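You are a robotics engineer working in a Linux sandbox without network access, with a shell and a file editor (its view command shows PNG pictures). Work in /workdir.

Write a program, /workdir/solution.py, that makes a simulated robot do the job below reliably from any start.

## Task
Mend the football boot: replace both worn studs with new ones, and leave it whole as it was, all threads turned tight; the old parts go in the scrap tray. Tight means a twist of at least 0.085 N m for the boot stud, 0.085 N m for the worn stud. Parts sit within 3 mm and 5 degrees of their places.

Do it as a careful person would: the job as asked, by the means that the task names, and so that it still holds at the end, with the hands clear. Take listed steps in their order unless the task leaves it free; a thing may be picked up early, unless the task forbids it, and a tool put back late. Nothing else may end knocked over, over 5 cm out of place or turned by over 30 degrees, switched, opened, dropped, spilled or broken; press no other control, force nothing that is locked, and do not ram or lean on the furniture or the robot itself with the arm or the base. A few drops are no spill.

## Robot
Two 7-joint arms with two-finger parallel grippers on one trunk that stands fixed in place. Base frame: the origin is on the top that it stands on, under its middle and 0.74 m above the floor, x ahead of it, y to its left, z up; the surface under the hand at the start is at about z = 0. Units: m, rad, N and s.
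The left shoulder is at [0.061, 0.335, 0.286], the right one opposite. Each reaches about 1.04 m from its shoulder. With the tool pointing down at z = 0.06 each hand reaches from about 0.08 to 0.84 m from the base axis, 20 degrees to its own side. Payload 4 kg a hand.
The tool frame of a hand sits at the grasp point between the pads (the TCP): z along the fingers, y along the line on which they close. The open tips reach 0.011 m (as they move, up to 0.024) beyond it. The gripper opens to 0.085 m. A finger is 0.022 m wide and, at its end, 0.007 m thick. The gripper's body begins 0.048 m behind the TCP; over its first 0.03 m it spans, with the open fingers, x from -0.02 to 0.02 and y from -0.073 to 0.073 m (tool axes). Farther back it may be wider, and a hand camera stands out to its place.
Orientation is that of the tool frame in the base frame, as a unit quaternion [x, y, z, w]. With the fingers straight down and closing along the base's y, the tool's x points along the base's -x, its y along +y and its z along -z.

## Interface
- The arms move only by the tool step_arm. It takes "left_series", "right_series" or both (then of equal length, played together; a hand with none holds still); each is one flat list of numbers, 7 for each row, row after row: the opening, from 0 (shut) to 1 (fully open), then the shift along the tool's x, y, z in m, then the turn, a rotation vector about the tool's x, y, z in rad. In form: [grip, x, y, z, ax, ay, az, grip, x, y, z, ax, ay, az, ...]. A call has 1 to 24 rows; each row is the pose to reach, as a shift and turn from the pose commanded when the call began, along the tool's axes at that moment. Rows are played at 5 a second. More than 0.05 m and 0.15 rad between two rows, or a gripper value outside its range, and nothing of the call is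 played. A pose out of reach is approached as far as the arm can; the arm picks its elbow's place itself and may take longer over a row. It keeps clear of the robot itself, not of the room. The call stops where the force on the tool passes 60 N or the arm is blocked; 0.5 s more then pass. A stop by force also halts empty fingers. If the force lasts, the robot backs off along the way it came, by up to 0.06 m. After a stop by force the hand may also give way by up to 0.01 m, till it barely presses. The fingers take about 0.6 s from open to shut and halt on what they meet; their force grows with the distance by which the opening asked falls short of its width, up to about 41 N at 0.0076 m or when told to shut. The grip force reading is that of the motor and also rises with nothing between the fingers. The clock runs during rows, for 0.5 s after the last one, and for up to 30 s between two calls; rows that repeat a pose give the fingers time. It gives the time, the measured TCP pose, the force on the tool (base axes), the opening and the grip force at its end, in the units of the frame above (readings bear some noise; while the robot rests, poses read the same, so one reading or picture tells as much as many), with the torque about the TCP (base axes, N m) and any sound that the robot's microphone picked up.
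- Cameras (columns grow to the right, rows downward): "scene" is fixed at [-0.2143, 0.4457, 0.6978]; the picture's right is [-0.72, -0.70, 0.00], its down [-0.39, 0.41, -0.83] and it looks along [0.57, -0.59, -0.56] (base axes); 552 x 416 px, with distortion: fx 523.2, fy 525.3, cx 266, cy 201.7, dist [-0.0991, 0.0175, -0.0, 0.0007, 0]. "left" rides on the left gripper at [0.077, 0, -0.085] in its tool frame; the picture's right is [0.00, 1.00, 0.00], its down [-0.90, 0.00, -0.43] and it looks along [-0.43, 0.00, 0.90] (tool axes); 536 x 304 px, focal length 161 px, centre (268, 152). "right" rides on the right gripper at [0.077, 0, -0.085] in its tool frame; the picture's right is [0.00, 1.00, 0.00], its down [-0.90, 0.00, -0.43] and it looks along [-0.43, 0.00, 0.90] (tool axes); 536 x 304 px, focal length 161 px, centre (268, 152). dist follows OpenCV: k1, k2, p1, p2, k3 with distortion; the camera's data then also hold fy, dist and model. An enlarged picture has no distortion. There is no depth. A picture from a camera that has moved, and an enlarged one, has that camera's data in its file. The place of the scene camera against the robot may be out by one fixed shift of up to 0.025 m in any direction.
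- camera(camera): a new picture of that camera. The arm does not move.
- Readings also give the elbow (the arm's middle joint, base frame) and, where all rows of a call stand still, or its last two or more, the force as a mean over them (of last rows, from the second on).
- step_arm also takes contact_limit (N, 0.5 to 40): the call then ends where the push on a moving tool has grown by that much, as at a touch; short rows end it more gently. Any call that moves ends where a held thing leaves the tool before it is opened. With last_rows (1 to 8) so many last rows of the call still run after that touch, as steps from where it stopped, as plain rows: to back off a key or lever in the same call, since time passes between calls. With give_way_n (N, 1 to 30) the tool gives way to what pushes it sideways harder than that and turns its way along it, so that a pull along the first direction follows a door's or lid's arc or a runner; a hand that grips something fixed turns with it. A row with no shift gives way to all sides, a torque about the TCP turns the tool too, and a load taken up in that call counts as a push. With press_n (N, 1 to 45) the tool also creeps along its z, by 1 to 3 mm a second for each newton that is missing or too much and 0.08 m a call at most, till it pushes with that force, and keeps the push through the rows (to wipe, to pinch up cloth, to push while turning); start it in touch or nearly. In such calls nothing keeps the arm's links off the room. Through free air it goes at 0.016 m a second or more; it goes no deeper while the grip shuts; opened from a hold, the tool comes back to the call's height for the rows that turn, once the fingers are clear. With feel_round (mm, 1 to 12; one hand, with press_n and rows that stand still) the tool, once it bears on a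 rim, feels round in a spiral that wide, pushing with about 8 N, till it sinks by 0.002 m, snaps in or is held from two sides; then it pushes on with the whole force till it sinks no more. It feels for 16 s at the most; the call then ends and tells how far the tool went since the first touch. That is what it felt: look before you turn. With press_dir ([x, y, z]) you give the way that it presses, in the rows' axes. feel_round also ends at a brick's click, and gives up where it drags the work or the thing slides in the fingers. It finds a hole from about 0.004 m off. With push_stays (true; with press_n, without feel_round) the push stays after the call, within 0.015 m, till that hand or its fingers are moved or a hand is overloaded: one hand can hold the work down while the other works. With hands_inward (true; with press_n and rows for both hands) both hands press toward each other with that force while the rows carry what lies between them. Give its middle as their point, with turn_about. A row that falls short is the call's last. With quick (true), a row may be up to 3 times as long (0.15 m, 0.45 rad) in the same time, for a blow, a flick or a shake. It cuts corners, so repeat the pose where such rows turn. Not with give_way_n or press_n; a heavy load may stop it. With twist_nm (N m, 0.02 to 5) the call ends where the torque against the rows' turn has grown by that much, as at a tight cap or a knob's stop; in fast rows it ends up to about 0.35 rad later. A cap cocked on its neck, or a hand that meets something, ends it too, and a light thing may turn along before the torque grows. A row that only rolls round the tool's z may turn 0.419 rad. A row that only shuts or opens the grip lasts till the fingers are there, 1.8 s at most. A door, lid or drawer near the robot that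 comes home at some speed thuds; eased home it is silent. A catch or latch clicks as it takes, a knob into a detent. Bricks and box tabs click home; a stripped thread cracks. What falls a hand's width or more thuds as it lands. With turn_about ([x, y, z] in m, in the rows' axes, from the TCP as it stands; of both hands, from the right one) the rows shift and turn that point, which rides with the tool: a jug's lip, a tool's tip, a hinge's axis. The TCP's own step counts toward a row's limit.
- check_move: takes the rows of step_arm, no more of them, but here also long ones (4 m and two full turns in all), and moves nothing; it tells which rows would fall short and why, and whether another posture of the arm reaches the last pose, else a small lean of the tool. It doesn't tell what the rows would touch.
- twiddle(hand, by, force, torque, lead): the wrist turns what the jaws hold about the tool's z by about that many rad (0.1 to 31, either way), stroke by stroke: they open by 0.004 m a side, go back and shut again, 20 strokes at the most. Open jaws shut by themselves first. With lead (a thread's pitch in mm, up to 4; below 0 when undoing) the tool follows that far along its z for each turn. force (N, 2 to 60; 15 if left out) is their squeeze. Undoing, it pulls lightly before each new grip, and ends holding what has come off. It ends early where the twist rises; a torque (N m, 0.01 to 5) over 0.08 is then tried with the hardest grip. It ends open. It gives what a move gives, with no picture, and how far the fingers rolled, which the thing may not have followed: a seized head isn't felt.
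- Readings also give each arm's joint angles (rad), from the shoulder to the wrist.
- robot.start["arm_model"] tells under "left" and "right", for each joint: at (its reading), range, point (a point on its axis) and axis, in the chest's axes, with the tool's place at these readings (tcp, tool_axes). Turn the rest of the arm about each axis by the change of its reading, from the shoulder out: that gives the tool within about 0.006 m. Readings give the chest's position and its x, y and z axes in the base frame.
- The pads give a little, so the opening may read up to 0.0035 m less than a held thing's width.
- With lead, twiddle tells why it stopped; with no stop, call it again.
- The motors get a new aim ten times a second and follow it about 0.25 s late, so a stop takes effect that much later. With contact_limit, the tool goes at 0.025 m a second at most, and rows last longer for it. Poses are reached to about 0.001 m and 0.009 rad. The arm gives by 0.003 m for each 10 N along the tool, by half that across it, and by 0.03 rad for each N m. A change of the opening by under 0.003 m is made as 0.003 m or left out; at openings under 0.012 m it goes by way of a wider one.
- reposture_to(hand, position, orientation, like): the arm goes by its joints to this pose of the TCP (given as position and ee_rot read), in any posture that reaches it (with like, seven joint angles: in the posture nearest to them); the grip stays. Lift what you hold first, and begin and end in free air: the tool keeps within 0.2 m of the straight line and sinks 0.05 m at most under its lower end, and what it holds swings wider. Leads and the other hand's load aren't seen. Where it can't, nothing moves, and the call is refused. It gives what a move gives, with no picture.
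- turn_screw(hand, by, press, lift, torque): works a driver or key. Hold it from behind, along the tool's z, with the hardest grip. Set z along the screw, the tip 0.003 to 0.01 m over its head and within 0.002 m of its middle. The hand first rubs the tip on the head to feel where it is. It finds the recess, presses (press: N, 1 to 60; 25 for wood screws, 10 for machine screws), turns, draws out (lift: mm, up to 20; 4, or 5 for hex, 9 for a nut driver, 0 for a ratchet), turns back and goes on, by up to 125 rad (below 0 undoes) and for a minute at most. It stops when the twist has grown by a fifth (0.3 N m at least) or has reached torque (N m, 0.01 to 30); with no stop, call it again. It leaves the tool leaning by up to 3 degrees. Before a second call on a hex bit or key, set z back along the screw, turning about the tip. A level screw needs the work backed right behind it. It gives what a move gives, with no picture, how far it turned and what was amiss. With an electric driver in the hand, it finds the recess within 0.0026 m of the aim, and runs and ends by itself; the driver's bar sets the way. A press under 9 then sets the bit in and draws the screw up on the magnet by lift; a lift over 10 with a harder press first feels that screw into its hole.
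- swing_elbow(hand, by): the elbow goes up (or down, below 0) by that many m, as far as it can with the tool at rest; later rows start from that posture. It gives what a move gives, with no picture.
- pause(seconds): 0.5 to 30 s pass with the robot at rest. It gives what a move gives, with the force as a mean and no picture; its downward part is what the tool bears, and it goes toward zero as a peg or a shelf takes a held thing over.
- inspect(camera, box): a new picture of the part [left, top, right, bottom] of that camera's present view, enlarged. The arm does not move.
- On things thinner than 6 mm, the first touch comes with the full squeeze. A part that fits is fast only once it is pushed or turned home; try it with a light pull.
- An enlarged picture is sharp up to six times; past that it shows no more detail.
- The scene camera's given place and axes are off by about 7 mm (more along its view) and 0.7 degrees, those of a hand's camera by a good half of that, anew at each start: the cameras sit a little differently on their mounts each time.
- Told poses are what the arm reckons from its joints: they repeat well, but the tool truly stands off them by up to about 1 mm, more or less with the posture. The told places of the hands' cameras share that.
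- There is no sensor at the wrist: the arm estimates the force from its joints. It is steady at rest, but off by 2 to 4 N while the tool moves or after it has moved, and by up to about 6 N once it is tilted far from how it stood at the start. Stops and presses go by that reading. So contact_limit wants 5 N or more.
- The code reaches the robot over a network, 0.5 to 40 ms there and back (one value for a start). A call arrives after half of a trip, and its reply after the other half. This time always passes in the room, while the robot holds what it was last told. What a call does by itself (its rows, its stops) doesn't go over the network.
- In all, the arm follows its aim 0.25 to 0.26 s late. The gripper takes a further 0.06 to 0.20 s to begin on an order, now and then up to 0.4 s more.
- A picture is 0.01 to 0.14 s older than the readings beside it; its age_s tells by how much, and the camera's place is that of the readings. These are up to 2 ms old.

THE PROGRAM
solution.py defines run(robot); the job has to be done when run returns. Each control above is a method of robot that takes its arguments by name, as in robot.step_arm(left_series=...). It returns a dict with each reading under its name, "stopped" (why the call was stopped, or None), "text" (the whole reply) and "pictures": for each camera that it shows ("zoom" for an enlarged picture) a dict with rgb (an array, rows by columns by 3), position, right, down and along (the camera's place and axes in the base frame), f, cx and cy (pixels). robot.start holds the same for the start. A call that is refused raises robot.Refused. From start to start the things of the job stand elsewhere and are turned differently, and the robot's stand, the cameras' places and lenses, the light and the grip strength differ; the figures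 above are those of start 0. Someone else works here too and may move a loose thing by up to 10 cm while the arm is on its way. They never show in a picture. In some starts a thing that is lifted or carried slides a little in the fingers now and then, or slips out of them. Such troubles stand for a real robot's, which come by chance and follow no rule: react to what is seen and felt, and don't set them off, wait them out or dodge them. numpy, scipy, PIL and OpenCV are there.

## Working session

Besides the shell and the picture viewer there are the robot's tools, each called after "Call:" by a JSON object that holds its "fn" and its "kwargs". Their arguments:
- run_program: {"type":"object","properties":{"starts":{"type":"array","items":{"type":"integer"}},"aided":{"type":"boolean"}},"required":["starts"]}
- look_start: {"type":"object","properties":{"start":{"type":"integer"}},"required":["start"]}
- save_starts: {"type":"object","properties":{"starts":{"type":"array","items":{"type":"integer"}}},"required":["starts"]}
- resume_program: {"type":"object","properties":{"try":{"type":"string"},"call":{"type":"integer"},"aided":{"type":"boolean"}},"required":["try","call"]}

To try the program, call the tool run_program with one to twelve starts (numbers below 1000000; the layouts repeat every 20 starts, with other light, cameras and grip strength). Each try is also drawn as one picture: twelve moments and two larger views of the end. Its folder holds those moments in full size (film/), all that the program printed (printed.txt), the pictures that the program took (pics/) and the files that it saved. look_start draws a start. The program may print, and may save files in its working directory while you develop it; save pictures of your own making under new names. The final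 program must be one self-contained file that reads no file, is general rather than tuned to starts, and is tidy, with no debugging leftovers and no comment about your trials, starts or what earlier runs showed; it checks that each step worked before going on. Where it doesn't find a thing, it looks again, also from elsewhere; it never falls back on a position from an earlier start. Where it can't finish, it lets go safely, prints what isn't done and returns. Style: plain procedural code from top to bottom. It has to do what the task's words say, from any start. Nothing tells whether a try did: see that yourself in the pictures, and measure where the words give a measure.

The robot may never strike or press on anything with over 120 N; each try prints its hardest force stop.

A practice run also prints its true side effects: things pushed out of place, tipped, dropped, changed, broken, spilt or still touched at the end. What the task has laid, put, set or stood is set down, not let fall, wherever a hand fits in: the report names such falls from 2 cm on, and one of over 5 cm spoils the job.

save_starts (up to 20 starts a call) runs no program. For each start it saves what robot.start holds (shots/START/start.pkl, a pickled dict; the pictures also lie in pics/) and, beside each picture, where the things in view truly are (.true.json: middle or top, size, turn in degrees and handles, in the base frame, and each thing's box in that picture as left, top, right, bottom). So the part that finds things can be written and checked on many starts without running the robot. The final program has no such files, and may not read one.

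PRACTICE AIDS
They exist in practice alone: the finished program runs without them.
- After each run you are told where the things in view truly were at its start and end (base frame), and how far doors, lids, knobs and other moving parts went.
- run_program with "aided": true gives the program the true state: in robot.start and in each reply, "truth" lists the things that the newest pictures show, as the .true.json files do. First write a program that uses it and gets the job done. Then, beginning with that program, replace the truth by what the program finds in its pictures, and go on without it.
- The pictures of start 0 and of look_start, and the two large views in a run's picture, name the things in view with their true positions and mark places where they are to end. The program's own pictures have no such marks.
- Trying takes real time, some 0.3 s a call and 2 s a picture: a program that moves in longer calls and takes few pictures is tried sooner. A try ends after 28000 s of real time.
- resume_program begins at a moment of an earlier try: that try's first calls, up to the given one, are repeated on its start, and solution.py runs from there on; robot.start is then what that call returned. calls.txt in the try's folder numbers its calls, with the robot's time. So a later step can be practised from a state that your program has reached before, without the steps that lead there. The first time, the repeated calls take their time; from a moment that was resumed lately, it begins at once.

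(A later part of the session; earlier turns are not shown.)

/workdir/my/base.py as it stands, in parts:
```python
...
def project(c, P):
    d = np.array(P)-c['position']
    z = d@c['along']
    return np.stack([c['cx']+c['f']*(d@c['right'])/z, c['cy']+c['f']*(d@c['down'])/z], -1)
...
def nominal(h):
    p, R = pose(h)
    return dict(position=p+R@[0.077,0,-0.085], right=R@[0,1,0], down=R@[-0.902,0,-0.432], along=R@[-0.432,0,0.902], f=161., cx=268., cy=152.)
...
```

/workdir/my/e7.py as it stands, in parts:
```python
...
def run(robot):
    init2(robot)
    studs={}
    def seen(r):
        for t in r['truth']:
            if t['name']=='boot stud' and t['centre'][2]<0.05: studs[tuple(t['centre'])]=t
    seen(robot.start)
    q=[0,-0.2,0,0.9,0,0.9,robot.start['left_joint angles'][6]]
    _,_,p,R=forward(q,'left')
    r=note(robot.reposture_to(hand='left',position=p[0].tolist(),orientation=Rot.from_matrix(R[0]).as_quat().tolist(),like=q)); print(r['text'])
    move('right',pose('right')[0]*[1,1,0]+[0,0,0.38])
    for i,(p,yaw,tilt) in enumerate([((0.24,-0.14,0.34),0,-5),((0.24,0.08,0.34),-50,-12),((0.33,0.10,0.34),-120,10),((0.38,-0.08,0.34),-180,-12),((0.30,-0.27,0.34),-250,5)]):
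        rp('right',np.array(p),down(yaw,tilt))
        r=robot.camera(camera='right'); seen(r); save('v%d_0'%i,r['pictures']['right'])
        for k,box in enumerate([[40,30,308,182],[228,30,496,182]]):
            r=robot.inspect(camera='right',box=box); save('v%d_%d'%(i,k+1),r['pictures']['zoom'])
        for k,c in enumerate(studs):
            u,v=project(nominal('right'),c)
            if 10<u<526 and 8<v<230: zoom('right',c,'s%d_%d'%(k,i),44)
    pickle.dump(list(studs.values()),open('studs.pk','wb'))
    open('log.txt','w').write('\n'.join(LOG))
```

View /workdir/my/m.png

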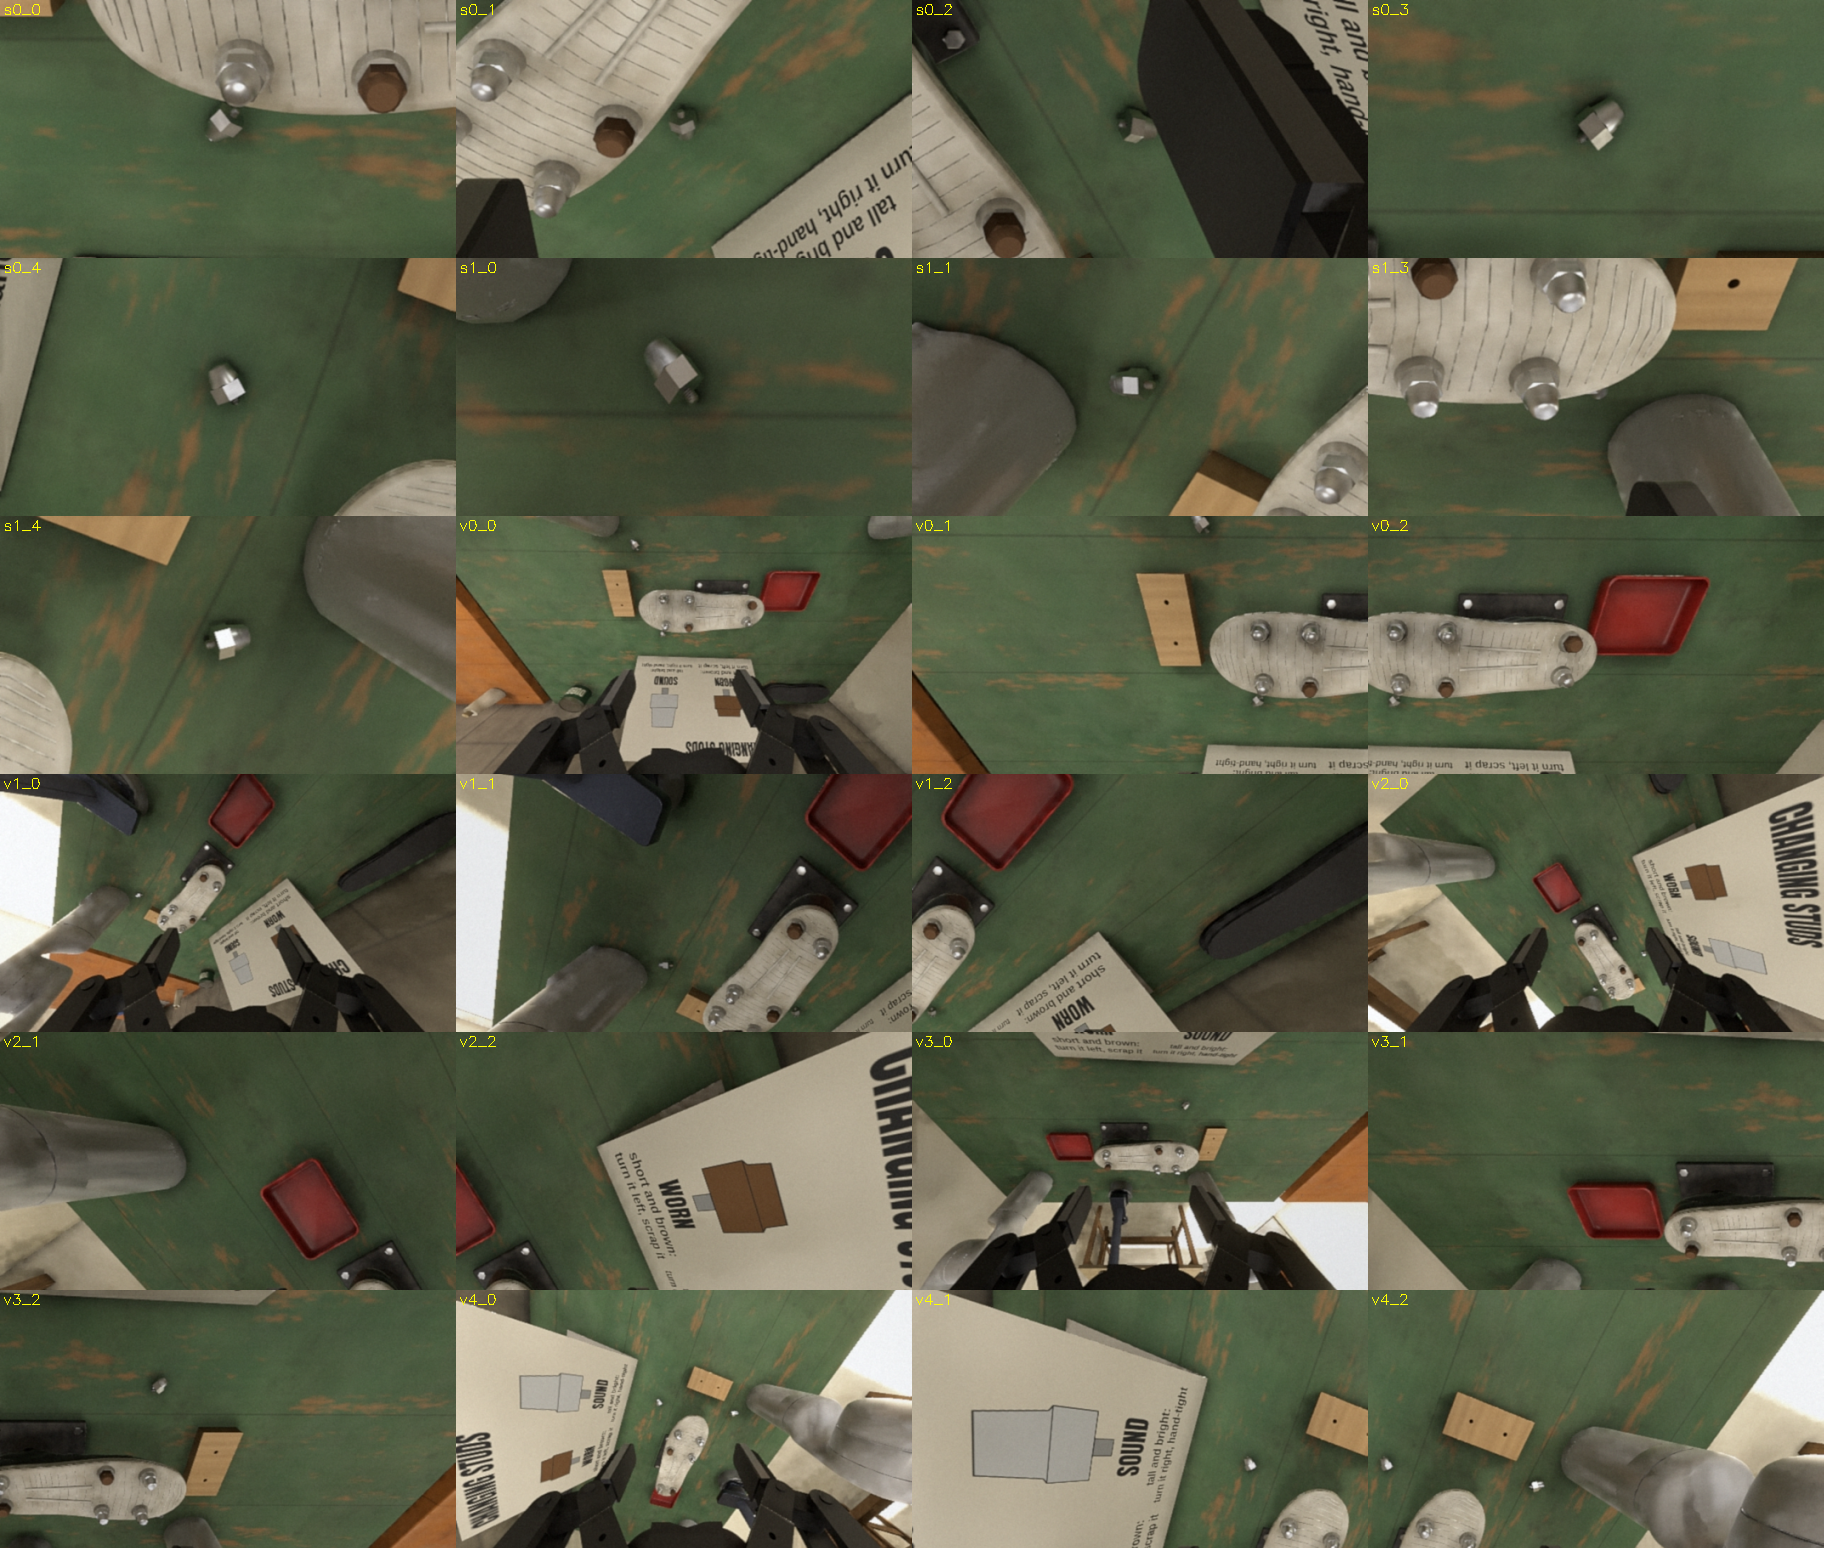

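```bash
cd /workdir; python3 - <<'E'
s=open('my/e7.py').read()
s=s.replace("((0.24,0.08,0.34),-50,-12),((0.33,0.10,0.34),-120,10),((0.38,-0.08,0.34),-180,-12),((0.30,-0.27,0.34),-250,5)","((0.22,0.10,0.34),-50,-15),((0.35,0.10,0.34),-130,-20),((0.38,-0.08,0.34),-180,-10),((0.28,-0.27,0.34),-260,0)")
s=s.replace("""        for k,box in enumerate([[40,30,308,182],[228,30,496,182]]):
""","""        for k,y in enumerate([-0.22,0,0.2]):
            u,v=project(nominal('right'),[0.27,y,0]); u=int(np.clip(u,130,406)); v=int(np.clip(v,74,150)); box=[u-130,v-74,u+130,v+74]
""")
open('my/e7.py','w').write(s)
E
cat my/base.py my/kin.py my/e7.py > solution.py
```

```text
(no output)
```

Call:
{"fn": "run_program", "kwargs": {"starts": [20,21,22,23,24,25,26,27,28,29], "aided": true}}

```text
start 20: the program crashed; ended at 11 s after 17 calls; force stops 0; side effects: none; picture: runs/010_start20/film.png
truly, at the start (base frame, m): boot stud middle [0.409, -0.151, 0.008], turned 122.0 degrees; boot stud middle [0.322, 0.104, 0.13], turned 180.0 degrees; boot stud middle [0.274, -0.028, 0.13], turned 180.0 degrees; boot stud middle [0.33, -0.142, 0.008], turned -92.0 degrees; boot stud middle [0.273, -0.081, 0.13], turned 180.0 degrees; boot stud middle [0.331, -0.081, 0.13], turned 180.0 degrees; worn stud middle [0.283, 0.104, 0.127], turned 180.0 degrees; worn stud middle [0.335, -0.028, 0.127], turned 180.0 degrees; scrap tin top [0.303, 0.198, 0.004], turned -6.0 degrees; scrap tray middle [0.303, 0.198, 0.014], turned -6.0 degrees; stud chart middle [0.554, -0.131, 0.133], turned -88.0 degrees; stud holder middle [0.285, -0.215, 0.011], turned -90.0 degrees
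truly, at the end (base frame, m): boot stud middle [0.409, -0.151, 0.008], turned 122.0 degrees; boot stud middle [0.322, 0.104, 0.13], turned 180.0 degrees; boot stud middle [0.274, -0.028, 0.13], turned 180.0 degrees; boot stud middle [0.33, -0.142, 0.008], turned -92.0 degrees; boot stud middle [0.273, -0.081, 0.13], turned 180.0 degrees; boot stud middle [0.331, -0.081, 0.13], turned 180.0 degrees; worn stud middle [0.283, 0.104, 0.127], turned 180.0 degrees; worn stud middle [0.335, -0.028, 0.127], turned 180.0 degrees; scrap tin top [0.303, 0.198, 0.004], turned -6.0 degrees; scrap tray middle [0.303, 0.198, 0.014], turned -6.0 degrees
Traceback (most recent call last):
  File "solution.py", line 107, in run
    rp('right',np.array(p),down(yaw,tilt))
    ~~^^^^^^^^^^^^^^^^^^^^^^^^^^^^^^^^^^^^
  File "solution.py", line 88, in rp
    r=note(S['robot'].reposture_to(hand=h,position=[float(v) for v in p],orientation=[float(v) for v in Rot.from_matrix(R).as_quat()],like=[float(v) for v in q[0]]))
           ~~~~~~~~~~~~~~~~~~~~~~~^^^^^^^^^^^^^^^^^^^^^^^^^^^^^^^^^^^^^^^^^^^^^^^^^^^^^^^^^^^^^^^^^^^^^^^^^^^^^^^^^^^^^^^^^^^^^^^^^^^^^^^^^^^^^^^^^^^^^^^^^^^^^^^^^^
Refused: it found no way there; nothing moved

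start 21: the program crashed; ended at 11 s after 17 calls; force stops 0; side effects: none; picture: runs/010_start21/film.png
truly, at the start (base frame, m): boot stud middle [0.317, -0.114, 0.008], turned 171.0 degrees; boot stud middle [0.322, 0.154, 0.13], turned 180.0 degrees; boot stud middle [0.274, 0.022, 0.13], turned 180.0 degrees; boot stud middle [0.225, -0.026, 0.008], turned -78.0 degrees; boot stud middle [0.273, -0.031, 0.13], turned 180.0 degrees; boot stud middle [0.331, -0.031, 0.13], turned 180.0 degrees; worn stud middle [0.283, 0.154, 0.127], turned 180.0 degrees; worn stud middle [0.335, 0.022, 0.127], turned 180.0 degrees; scrap tin top [0.275, 0.295, 0.004], turned -90.0 degrees; stud chart middle [0.605, -0.062, 0.133], turned -94.0 degrees; stud holder middle [0.285, -0.165, 0.011], turned -90.0 degrees; scrap tray middle [0.275, 0.295, 0.014], turned -90.0 degrees
truly, at the end (base frame, m): boot stud middle [0.317, -0.114, 0.008], turned 171.0 degrees; boot stud middle [0.322, 0.154, 0.13], turned 180.0 degrees; boot stud middle [0.274, 0.022, 0.13], turned 180.0 degrees; boot stud middle [0.225, -0.026, 0.008], turned -78.0 degrees; boot stud middle [0.273, -0.031, 0.13], turned 180.0 degrees; boot stud middle [0.331, -0.031, 0.13], turned 180.0 degrees; worn stud middle [0.283, 0.154, 0.127], turned 180.0 degrees; worn stud middle [0.335, 0.022, 0.127], turned 180.0 degrees; scrap tin top [0.275, 0.295, 0.004], turned -90.0 degrees; scrap tray middle [0.275, 0.295, 0.014], turned -90.0 degrees; stud holder middle [0.285, -0.165, 0.011], turned -90.0 degrees
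Traceback (most recent call last):
  File "solution.py", line 107, in run
    rp('right',np.array(p),down(yaw,tilt))
    ~~^^^^^^^^^^^^^^^^^^^^^^^^^^^^^^^^^^^^
  File "solution.py", line 88, in rp
    r=note(S['robot'].reposture_to(hand=h,position=[float(v) for v in p],orientation=[float(v) for v in Rot.from_matrix(R).as_quat()],like=[float(v) for v in q[0]]))
           ~~~~~~~~~~~~~~~~~~~~~~~^^^^^^^^^^^^^^^^^^^^^^^^^^^^^^^^^^^^^^^^^^^^^^^^^^^^^^^^^^^^^^^^^^^^^^^^^^^^^^^^^^^^^^^^^^^^^^^^^^^^^^^^^^^^^^^^^^^^^^^^^^^^^^^^^^
Refused: it found no way there; nothing moved

start 22: the program crashed; ended at 12 s after 17 calls; force stops 0; side effects: none; picture: runs/010_start22/film.png
truly, at the start (base frame, m): boot stud middle [0.36, -0.208, 0.008], turned 45.0 degrees; boot stud middle [0.271, 0.004, 0.13], turned 180.0 degrees; boot stud middle [0.224, -0.128, 0.13], turned 180.0 degrees; boot stud middle [0.223, -0.181, 0.13], turned 180.0 degrees; boot stud middle [0.281, -0.181, 0.13], turned 180.0 degrees; worn stud middle [0.233, 0.004, 0.127], turned 180.0 degrees; worn stud middle [0.285, -0.128, 0.127], turned 180.0 degrees; scrap tin top [0.225, 0.145, 0.004], turned -90.0 degrees; stud chart middle [0.555, -0.099, 0.133], turned -92.0 degrees; stud holder middle [0.235, -0.315, 0.011], turned -90.0 degrees; scrap tray middle [0.225, 0.145, 0.014], turned -90.0 degrees
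truly, at the end (base frame, m): boot stud middle [0.36, -0.208, 0.008], turned 45.0 degrees; boot stud middle [0.271, 0.004, 0.13], turned 180.0 degrees; boot stud middle [0.224, -0.128, 0.13], turned 180.0 degrees; boot stud middle [0.122, -0.258, 0.008], turned -53.0 degrees; boot stud middle [0.223, -0.181, 0.13], turned 180.0 degrees; boot stud middle [0.281, -0.181, 0.13], turned 180.0 degrees; worn stud middle [0.233, 0.004, 0.127], turned 180.0 degrees; worn stud middle [0.285, -0.128, 0.127], turned 180.0 degrees; scrap tin top [0.225, 0.145, 0.004], turned -90.0 degrees; scrap tray middle [0.225, 0.145, 0.014], turned -90.0 degrees
Traceback (most recent call last):
  File "solution.py", line 107, in run
    rp('right',np.array(p),down(yaw,tilt))
    ~~^^^^^^^^^^^^^^^^^^^^^^^^^^^^^^^^^^^^
  File "solution.py", line 88, in rp
    r=note(S['robot'].reposture_to(hand=h,position=[float(v) for v in p],orientation=[float(v) for v in Rot.from_matrix(R).as_quat()],like=[float(v) for v in q[0]]))
           ~~~~~~~~~~~~~~~~~~~~~~~^^^^^^^^^^^^^^^^^^^^^^^^^^^^^^^^^^^^^^^^^^^^^^^^^^^^^^^^^^^^^^^^^^^^^^^^^^^^^^^^^^^^^^^^^^^^^^^^^^^^^^^^^^^^^^^^^^^^^^^^^^^^^^^^^^
Refused: it found no way there; nothing moved

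start 23: the program crashed; ended at 11 s after 17 calls; force stops 0; side effects: none; picture: runs/010_start23/film.png
truly, at the start (base frame, m): boot stud middle [0.204, -0.005, 0.008], turned -126.0 degrees; boot stud middle [0.321, 0.054, 0.13], turned 180.0 degrees; boot stud middle [0.274, -0.078, 0.13], turned 180.0 degrees; boot stud middle [0.234, -0.207, 0.008], turned -15.0 degrees; boot stud middle [0.273, -0.131, 0.13], turned 180.0 degrees; boot stud middle [0.331, -0.131, 0.13], turned 180.0 degrees; worn stud middle [0.283, 0.054, 0.127], turned 180.0 degrees; worn stud middle [0.335, -0.078, 0.127], turned 180.0 degrees; scrap tin top [0.275, 0.195, 0.004], turned -90.0 degrees; scrap tray middle [0.275, 0.195, 0.014], turned -90.0 degrees; stud chart middle [0.577, -0.132, 0.133], turned -95.0 degrees; stud holder middle [0.285, -0.265, 0.011], turned -90.0 degrees
truly, at the end (base frame, m): boot stud middle [0.204, -0.005, 0.008], turned -126.0 degrees; boot stud middle [0.321, 0.054, 0.13], turned 180.0 degrees; boot stud middle [0.274, -0.078, 0.13], turned 180.0 degrees; boot stud middle [0.234, -0.207, 0.008], turned -15.0 degrees; boot stud middle [0.273, -0.131, 0.13], turned 180.0 degrees; boot stud middle [0.331, -0.131, 0.13], turned 180.0 degrees; worn stud middle [0.283, 0.054, 0.127], turned 180.0 degrees; worn stud middle [0.335, -0.078, 0.127], turned 180.0 degrees; scrap tin top [0.275, 0.195, 0.004], turned -90.0 degrees; scrap tray middle [0.275, 0.195, 0.014], turned -90.0 degrees
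Traceback (most recent call last):
  File "solution.py", line 107, in run
    rp('right',np.array(p),down(yaw,tilt))
    ~~^^^^^^^^^^^^^^^^^^^^^^^^^^^^^^^^^^^^
  File "solution.py", line 88, in rp
    r=note(S['robot'].reposture_to(hand=h,position=[float(v) for v in p],orientation=[float(v) for v in Rot.from_matrix(R).as_quat()],like=[float(v) for v in q[0]]))
           ~~~~~~~~~~~~~~~~~~~~~~~^^^^^^^^^^^^^^^^^^^^^^^^^^^^^^^^^^^^^^^^^^^^^^^^^^^^^^^^^^^^^^^^^^^^^^^^^^^^^^^^^^^^^^^^^^^^^^^^^^^^^^^^^^^^^^^^^^^^^^^^^^^^^^^^^^
Refused: it found no way there; nothing moved

start 24: the program crashed; ended at 13 s after 17 calls; force stops 0; side effects: none; picture: runs/010_start24/film.png
truly, at the start (base frame, m): boot stud middle [0.165, -0.133, 0.008], turned 100.0 degrees; boot stud middle [0.321, 0.004, 0.13], turned 180.0 degrees; boot stud middle [0.274, -0.128, 0.13], turned 180.0 degrees; boot stud middle [0.221, -0.207, 0.008], turned 136.0 degrees; boot stud middle [0.273, -0.181, 0.13], turned 180.0 degrees; boot stud middle [0.331, -0.181, 0.13], turned 180.0 degrees; worn stud middle [0.283, 0.004, 0.127], turned 180.0 degrees; worn stud middle [0.335, -0.128, 0.127], turned 180.0 degrees; scrap tin top [0.275, 0.145, 0.004], turned -90.0 degrees; stud holder middle [0.285, -0.315, 0.011], turned -90.0 degrees; stud chart middle [0.625, -0.177, 0.133], turned -86.0 degrees; scrap tray middle [0.275, 0.145, 0.014], turned -90.0 degrees; bundle of soles middle [0.691, 0.35, 0.012], turned -6.0 degrees
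truly, at the end (base frame, m): boot stud middle [0.165, -0.133, 0.008], turned 100.0 degrees; boot stud middle [0.321, 0.004, 0.13], turned 180.0 degrees; boot stud middle [0.274, -0.128, 0.13], turned 180.0 degrees; boot stud middle [0.221, -0.207, 0.008], turned 136.0 degrees; boot stud middle [0.273, -0.181, 0.13], turned 180.0 degrees; boot stud middle [0.331, -0.181, 0.13], turned 180.0 degrees; worn stud middle [0.283, 0.004, 0.127], turned 180.0 degrees; worn stud middle [0.335, -0.128, 0.127], turned 180.0 degrees; scrap tin top [0.275, 0.145, 0.004], turned -90.0 degrees; scrap tray middle [0.275, 0.145, 0.014], turned -90.0 degrees
Traceback (most recent call last):
  File "solution.py", line 107, in run
    rp('right',np.array(p),down(yaw,tilt))
    ~~^^^^^^^^^^^^^^^^^^^^^^^^^^^^^^^^^^^^
  File "solution.py", line 88, in rp
    r=note(S['robot'].reposture_to(hand=h,position=[float(v) for v in p],orientation=[float(v) for v in Rot.from_matrix(R).as_quat()],like=[float(v) for v in q[0]]))
           ~~~~~~~~~~~~~~~~~~~~~~~^^^^^^^^^^^^^^^^^^^^^^^^^^^^^^^^^^^^^^^^^^^^^^^^^^^^^^^^^^^^^^^^^^^^^^^^^^^^^^^^^^^^^^^^^^^^^^^^^^^^^^^^^^^^^^^^^^^^^^^^^^^^^^^^^^
Refused: it found no way there; nothing moved

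start 25: the program crashed; ended at 12 s after 17 calls; force stops 0; side effects: none; picture: runs/010_start25/film.png
truly, at the start (base frame, m): boot stud middle [0.131, -0.034, 0.008], turned -78.0 degrees; boot stud middle [0.271, 0.004, 0.13], turned 180.0 degrees; boot stud middle [0.224, -0.128, 0.13], turned 180.0 degrees; boot stud middle [0.368, -0.266, 0.008], turned 103.0 degrees; boot stud middle [0.223, -0.181, 0.13], turned 180.0 degrees; boot stud middle [0.281, -0.181, 0.13], turned 180.0 degrees; worn stud middle [0.233, 0.004, 0.127], turned 180.0 degrees; worn stud middle [0.285, -0.128, 0.127], turned 180.0 degrees; scrap tin top [0.376, -0.014, 0.004], turned -74.0 degrees; stud chart middle [0.603, -0.031, 0.133], turned -95.0 degrees; scrap tray middle [0.376, -0.014, 0.014], turned -74.0 degrees; stud holder middle [0.235, -0.315, 0.011], turned -90.0 degrees; bundle of soles middle [0.641, 0.35, 0.012], turned -6.0 degrees
truly, at the end (base frame, m): boot stud middle [0.131, -0.034, 0.008], turned -78.0 degrees; boot stud middle [0.271, 0.004, 0.13], turned 180.0 degrees; boot stud middle [0.224, -0.128, 0.13], turned 180.0 degrees; boot stud middle [0.368, -0.266, 0.008], turned 103.0 degrees; boot stud middle [0.223, -0.181, 0.13], turned 180.0 degrees; boot stud middle [0.281, -0.181, 0.13], turned 180.0 degrees; worn stud middle [0.233, 0.004, 0.127], turned 180.0 degrees; worn stud middle [0.285, -0.128, 0.127], turned 180.0 degrees; scrap tin top [0.376, -0.014, 0.004], turned -74.0 degrees; scrap tray middle [0.376, -0.014, 0.014], turned -74.0 degrees
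Traceback (most recent call last):
  File "solution.py", line 107, in run
    rp('right',np.array(p),down(yaw,tilt))
    ~~^^^^^^^^^^^^^^^^^^^^^^^^^^^^^^^^^^^^
  File "solution.py", line 88, in rp
    r=note(S['robot'].reposture_to(hand=h,position=[float(v) for v in p],orientation=[float(v) for v in Rot.from_matrix(R).as_quat()],like=[float(v) for v in q[0]]))
           ~~~~~~~~~~~~~~~~~~~~~~~^^^^^^^^^^^^^^^^^^^^^^^^^^^^^^^^^^^^^^^^^^^^^^^^^^^^^^^^^^^^^^^^^^^^^^^^^^^^^^^^^^^^^^^^^^^^^^^^^^^^^^^^^^^^^^^^^^^^^^^^^^^^^^^^^^
Refused: it found no way there; nothing moved

start 26: the program crashed; ended at 11 s after 17 calls; force stops 0; side effects: none; picture: runs/010_start26/film.png
truly, at the start (base frame, m): boot stud middle [0.334, -0.058, 0.008], turned -67.0 degrees; boot stud middle [0.322, 0.204, 0.13], turned 180.0 degrees; boot stud middle [0.274, 0.072, 0.13], turned 180.0 degrees; boot stud middle [0.197, 0.053, 0.008], turned 45.0 degrees; boot stud middle [0.273, 0.019, 0.13], turned 180.0 degrees; boot stud middle [0.331, 0.019, 0.13], turned 180.0 degrees; worn stud middle [0.283, 0.204, 0.127], turned 180.0 degrees; worn stud middle [0.335, 0.072, 0.127], turned 180.0 degrees; scrap tin top [0.406, 0.252, 0.004], turned -80.0 degrees; bundle of soles middle [0.691, 0.55, 0.012], turned -6.0 degrees; stud chart middle [0.614, -0.013, 0.133], turned -89.0 degrees; stud holder middle [0.294, -0.032, 0.011], turned -54.0 degrees; scrap tray middle [0.406, 0.252, 0.014], turned -80.0 degrees
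truly, at the end (base frame, m): boot stud middle [0.334, -0.058, 0.008], turned -67.0 degrees; boot stud middle [0.322, 0.204, 0.13], turned 180.0 degrees; boot stud middle [0.274, 0.072, 0.13], turned 180.0 degrees; boot stud middle [0.197, 0.053, 0.008], turned 45.0 degrees; boot stud middle [0.273, 0.019, 0.13], turned 180.0 degrees; boot stud middle [0.331, 0.019, 0.13], turned 180.0 degrees; worn stud middle [0.283, 0.204, 0.127], turned 180.0 degrees; worn stud middle [0.335, 0.072, 0.127], turned 180.0 degrees; scrap tin top [0.406, 0.252, 0.004], turned -80.0 degrees; stud holder middle [0.294, -0.032, 0.011], turned -54.0 degrees; scrap tray middle [0.406, 0.252, 0.014], turned -80.0 degrees
Traceback (most recent call last):
  File "solution.py", line 107, in run
    rp('right',np.array(p),down(yaw,tilt))
    ~~^^^^^^^^^^^^^^^^^^^^^^^^^^^^^^^^^^^^
  File "solution.py", line 88, in rp
    r=note(S['robot'].reposture_to(hand=h,position=[float(v) for v in p],orientation=[float(v) for v in Rot.from_matrix(R).as_quat()],like=[float(v) for v in q[0]]))
           ~~~~~~~~~~~~~~~~~~~~~~~^^^^^^^^^^^^^^^^^^^^^^^^^^^^^^^^^^^^^^^^^^^^^^^^^^^^^^^^^^^^^^^^^^^^^^^^^^^^^^^^^^^^^^^^^^^^^^^^^^^^^^^^^^^^^^^^^^^^^^^^^^^^^^^^^^
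Refused: it found no way there; nothing moved

start 27: the program crashed; ended at 24 s after 17 calls; force stops 0; side effects: none; picture: runs/010_start27/film.png
truly, at the start (base frame, m): boot stud middle [0.308, -0.208, 0.008], turned -50.0 degrees; boot stud middle [0.221, 0.004, 0.13], turned 180.0 degrees; boot stud middle [0.174, -0.128, 0.13], turned 180.0 degrees; boot stud middle [0.173, -0.181, 0.13], turned 180.0 degrees; boot stud middle [0.231, -0.181, 0.13], turned 180.0 degrees; worn stud middle [0.183, 0.004, 0.127], turned 180.0 degrees; worn stud middle [0.235, -0.128, 0.127], turned 180.0 degrees; scrap tin top [0.175, 0.145, 0.004], turned -90.0 degrees; stud chart middle [0.548, -0.082, 0.133], turned -87.0 degrees; dubbin can middle [0.59, -0.58, 0.039], turned -90.0 degrees; stud holder middle [0.185, -0.315, 0.011], turned -90.0 degrees
truly, at the end (base frame, m): boot stud middle [0.308, -0.208, 0.008], turned -50.0 degrees; boot stud middle [0.221, 0.004, 0.13], turned 180.0 degrees; boot stud middle [0.174, -0.128, 0.13], turned 180.0 degrees; boot stud middle [0.098, -0.078, 0.008], turned -13.0 degrees; boot stud middle [0.173, -0.181, 0.13], turned 180.0 degrees; boot stud middle [0.231, -0.181, 0.13], turned 180.0 degrees; worn stud middle [0.183, 0.004, 0.127], turned 180.0 degrees; worn stud middle [0.235, -0.128, 0.127], turned 180.0 degrees; scrap tin top [0.175, 0.145, 0.004], turned -90.0 degrees; scrap tray middle [0.175, 0.145, 0.014], turned -90.0 degrees; stud chart middle [0.548, -0.082, 0.133], turned -87.0 degrees
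Traceback (most recent call last):
  File "solution.py", line 107, in run
    rp('right',np.array(p),down(yaw,tilt))
    ~~^^^^^^^^^^^^^^^^^^^^^^^^^^^^^^^^^^^^
  File "solution.py", line 88, in rp
    r=note(S['robot'].reposture_to(hand=h,position=[float(v) for v in p],orientation=[float(v) for v in Rot.from_matrix(R).as_quat()],like=[float(v) for v in q[0]]))
           ~~~~~~~~~~~~~~~~~~~~~~~^^^^^^^^^^^^^^^^^^^^^^^^^^^^^^^^^^^^^^^^^^^^^^^^^^^^^^^^^^^^^^^^^^^^^^^^^^^^^^^^^^^^^^^^^^^^^^^^^^^^^^^^^^^^^^^^^^^^^^^^^^^^^^^^^^
Refused: it found no way there; nothing moved

start 28: the program crashed; ended at 10 s after 17 calls; force stops 0; side effects: none; picture: runs/010_start28/film.png
truly, at the start (base frame, m): boot stud middle [0.122, 0.023, 0.008], turned -80.0 degrees; boot stud middle [0.272, 0.104, 0.13], turned 180.0 degrees; boot stud middle [0.224, -0.028, 0.13], turned 180.0 degrees; boot stud middle [0.253, -0.272, 0.008], turned -107.0 degrees; boot stud middle [0.223, -0.081, 0.13], turned 180.0 degrees; boot stud middle [0.281, -0.081, 0.13], turned 180.0 degrees; worn stud middle [0.233, 0.104, 0.127], turned 180.0 degrees; worn stud middle [0.285, -0.028, 0.127], turned 180.0 degrees; scrap tin top [0.225, 0.245, 0.004], turned -90.0 degrees; stud chart middle [0.492, 0.022, 0.133], turned -111.0 degrees; scrap tray middle [0.225, 0.245, 0.014], turned -90.0 degrees; stud holder middle [0.235, -0.215, 0.011], turned -90.0 degrees
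truly, at the end (base frame, m): boot stud middle [0.122, 0.023, 0.008], turned -80.0 degrees; boot stud middle [0.272, 0.104, 0.13], turned 180.0 degrees; boot stud middle [0.224, -0.028, 0.13], turned 180.0 degrees; boot stud middle [0.253, -0.272, 0.008], turned -107.0 degrees; boot stud middle [0.223, -0.081, 0.13], turned 180.0 degrees; boot stud middle [0.281, -0.081, 0.13], turned 180.0 degrees; worn stud middle [0.233, 0.104, 0.127], turned 180.0 degrees; worn stud middle [0.285, -0.028, 0.127], turned 180.0 degrees; scrap tin top [0.225, 0.245, 0.004], turned -90.0 degrees; scrap tray middle [0.225, 0.245, 0.014], turned -90.0 degrees; stud chart middle [0.492, 0.022, 0.133], turned -111.0 degrees
Traceback (most recent call last):
  File "solution.py", line 107, in run
    rp('right',np.array(p),down(yaw,tilt))
    ~~^^^^^^^^^^^^^^^^^^^^^^^^^^^^^^^^^^^^
  File "solution.py", line 88, in rp
    r=note(S['robot'].reposture_to(hand=h,position=[float(v) for v in p],orientation=[float(v) for v in Rot.from_matrix(R).as_quat()],like=[float(v) for v in q[0]]))
           ~~~~~~~~~~~~~~~~~~~~~~~^^^^^^^^^^^^^^^^^^^^^^^^^^^^^^^^^^^^^^^^^^^^^^^^^^^^^^^^^^^^^^^^^^^^^^^^^^^^^^^^^^^^^^^^^^^^^^^^^^^^^^^^^^^^^^^^^^^^^^^^^^^^^^^^^^
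Refused: it found no way there; nothing moved

start 29: the program crashed; ended at 11 s after 17 calls; force stops 0; side effects: none; picture: runs/010_start29/film.png
truly, at the start (base frame, m): boot stud middle [0.385, -0.154, 0.008], turned 31.0 degrees; boot stud middle [0.322, 0.154, 0.13], turned 180.0 degrees; boot stud middle [0.274, 0.022, 0.13], turned 180.0 degrees; boot stud middle [0.232, 0.124, 0.008], turned 81.0 degrees; boot stud middle [0.273, -0.031, 0.13], turned 180.0 degrees; boot stud middle [0.331, -0.031, 0.13], turned 180.0 degrees; worn stud middle [0.283, 0.154, 0.127], turned 180.0 degrees; worn stud middle [0.335, 0.022, 0.127], turned 180.0 degrees; scrap tin top [0.275, 0.295, 0.004], turned -90.0 degrees; stud chart middle [0.581, -0.049, 0.133], turned -100.0 degrees; stud holder middle [0.285, -0.165, 0.011], turned -90.0 degrees; scrap tray middle [0.275, 0.295, 0.014], turned -90.0 degrees
truly, at the end (base frame, m): boot stud middle [0.385, -0.154, 0.008], turned 31.0 degrees; boot stud middle [0.322, 0.154, 0.13], turned 180.0 degrees; boot stud middle [0.274, 0.022, 0.13], turned 180.0 degrees; boot stud middle [0.232, 0.124, 0.008], turned 81.0 degrees; boot stud middle [0.273, -0.031, 0.13], turned 180.0 degrees; boot stud middle [0.331, -0.031, 0.13], turned 180.0 degrees; worn stud middle [0.283, 0.154, 0.127], turned 180.0 degrees; worn stud middle [0.335, 0.022, 0.127], turned 180.0 degrees; scrap tin top [0.275, 0.295, 0.004], turned -90.0 degrees; scrap tray middle [0.275, 0.295, 0.014], turned -90.0 degrees; stud holder middle [0.285, -0.165, 0.011], turned -90.0 degrees
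Traceback (most recent call last):
  File "solution.py", line 107, in run
    rp('right',np.array(p),down(yaw,tilt))
    ~~^^^^^^^^^^^^^^^^^^^^^^^^^^^^^^^^^^^^
  File "solution.py", line 88, in rp
    r=note(S['robot'].reposture_to(hand=h,position=[float(v) for v in p],orientation=[float(v) for v in Rot.from_matrix(R).as_quat()],like=[float(v) for v in q[0]]))
           ~~~~~~~~~~~~~~~~~~~~~~~^^^^^^^^^^^^^^^^^^^^^^^^^^^^^^^^^^^^^^^^^^^^^^^^^^^^^^^^^^^^^^^^^^^^^^^^^^^^^^^^^^^^^^^^^^^^^^^^^^^^^^^^^^^^^^^^^^^^^^^^^^^^^^^^^^
Refused: it found no way there; nothing moved
```

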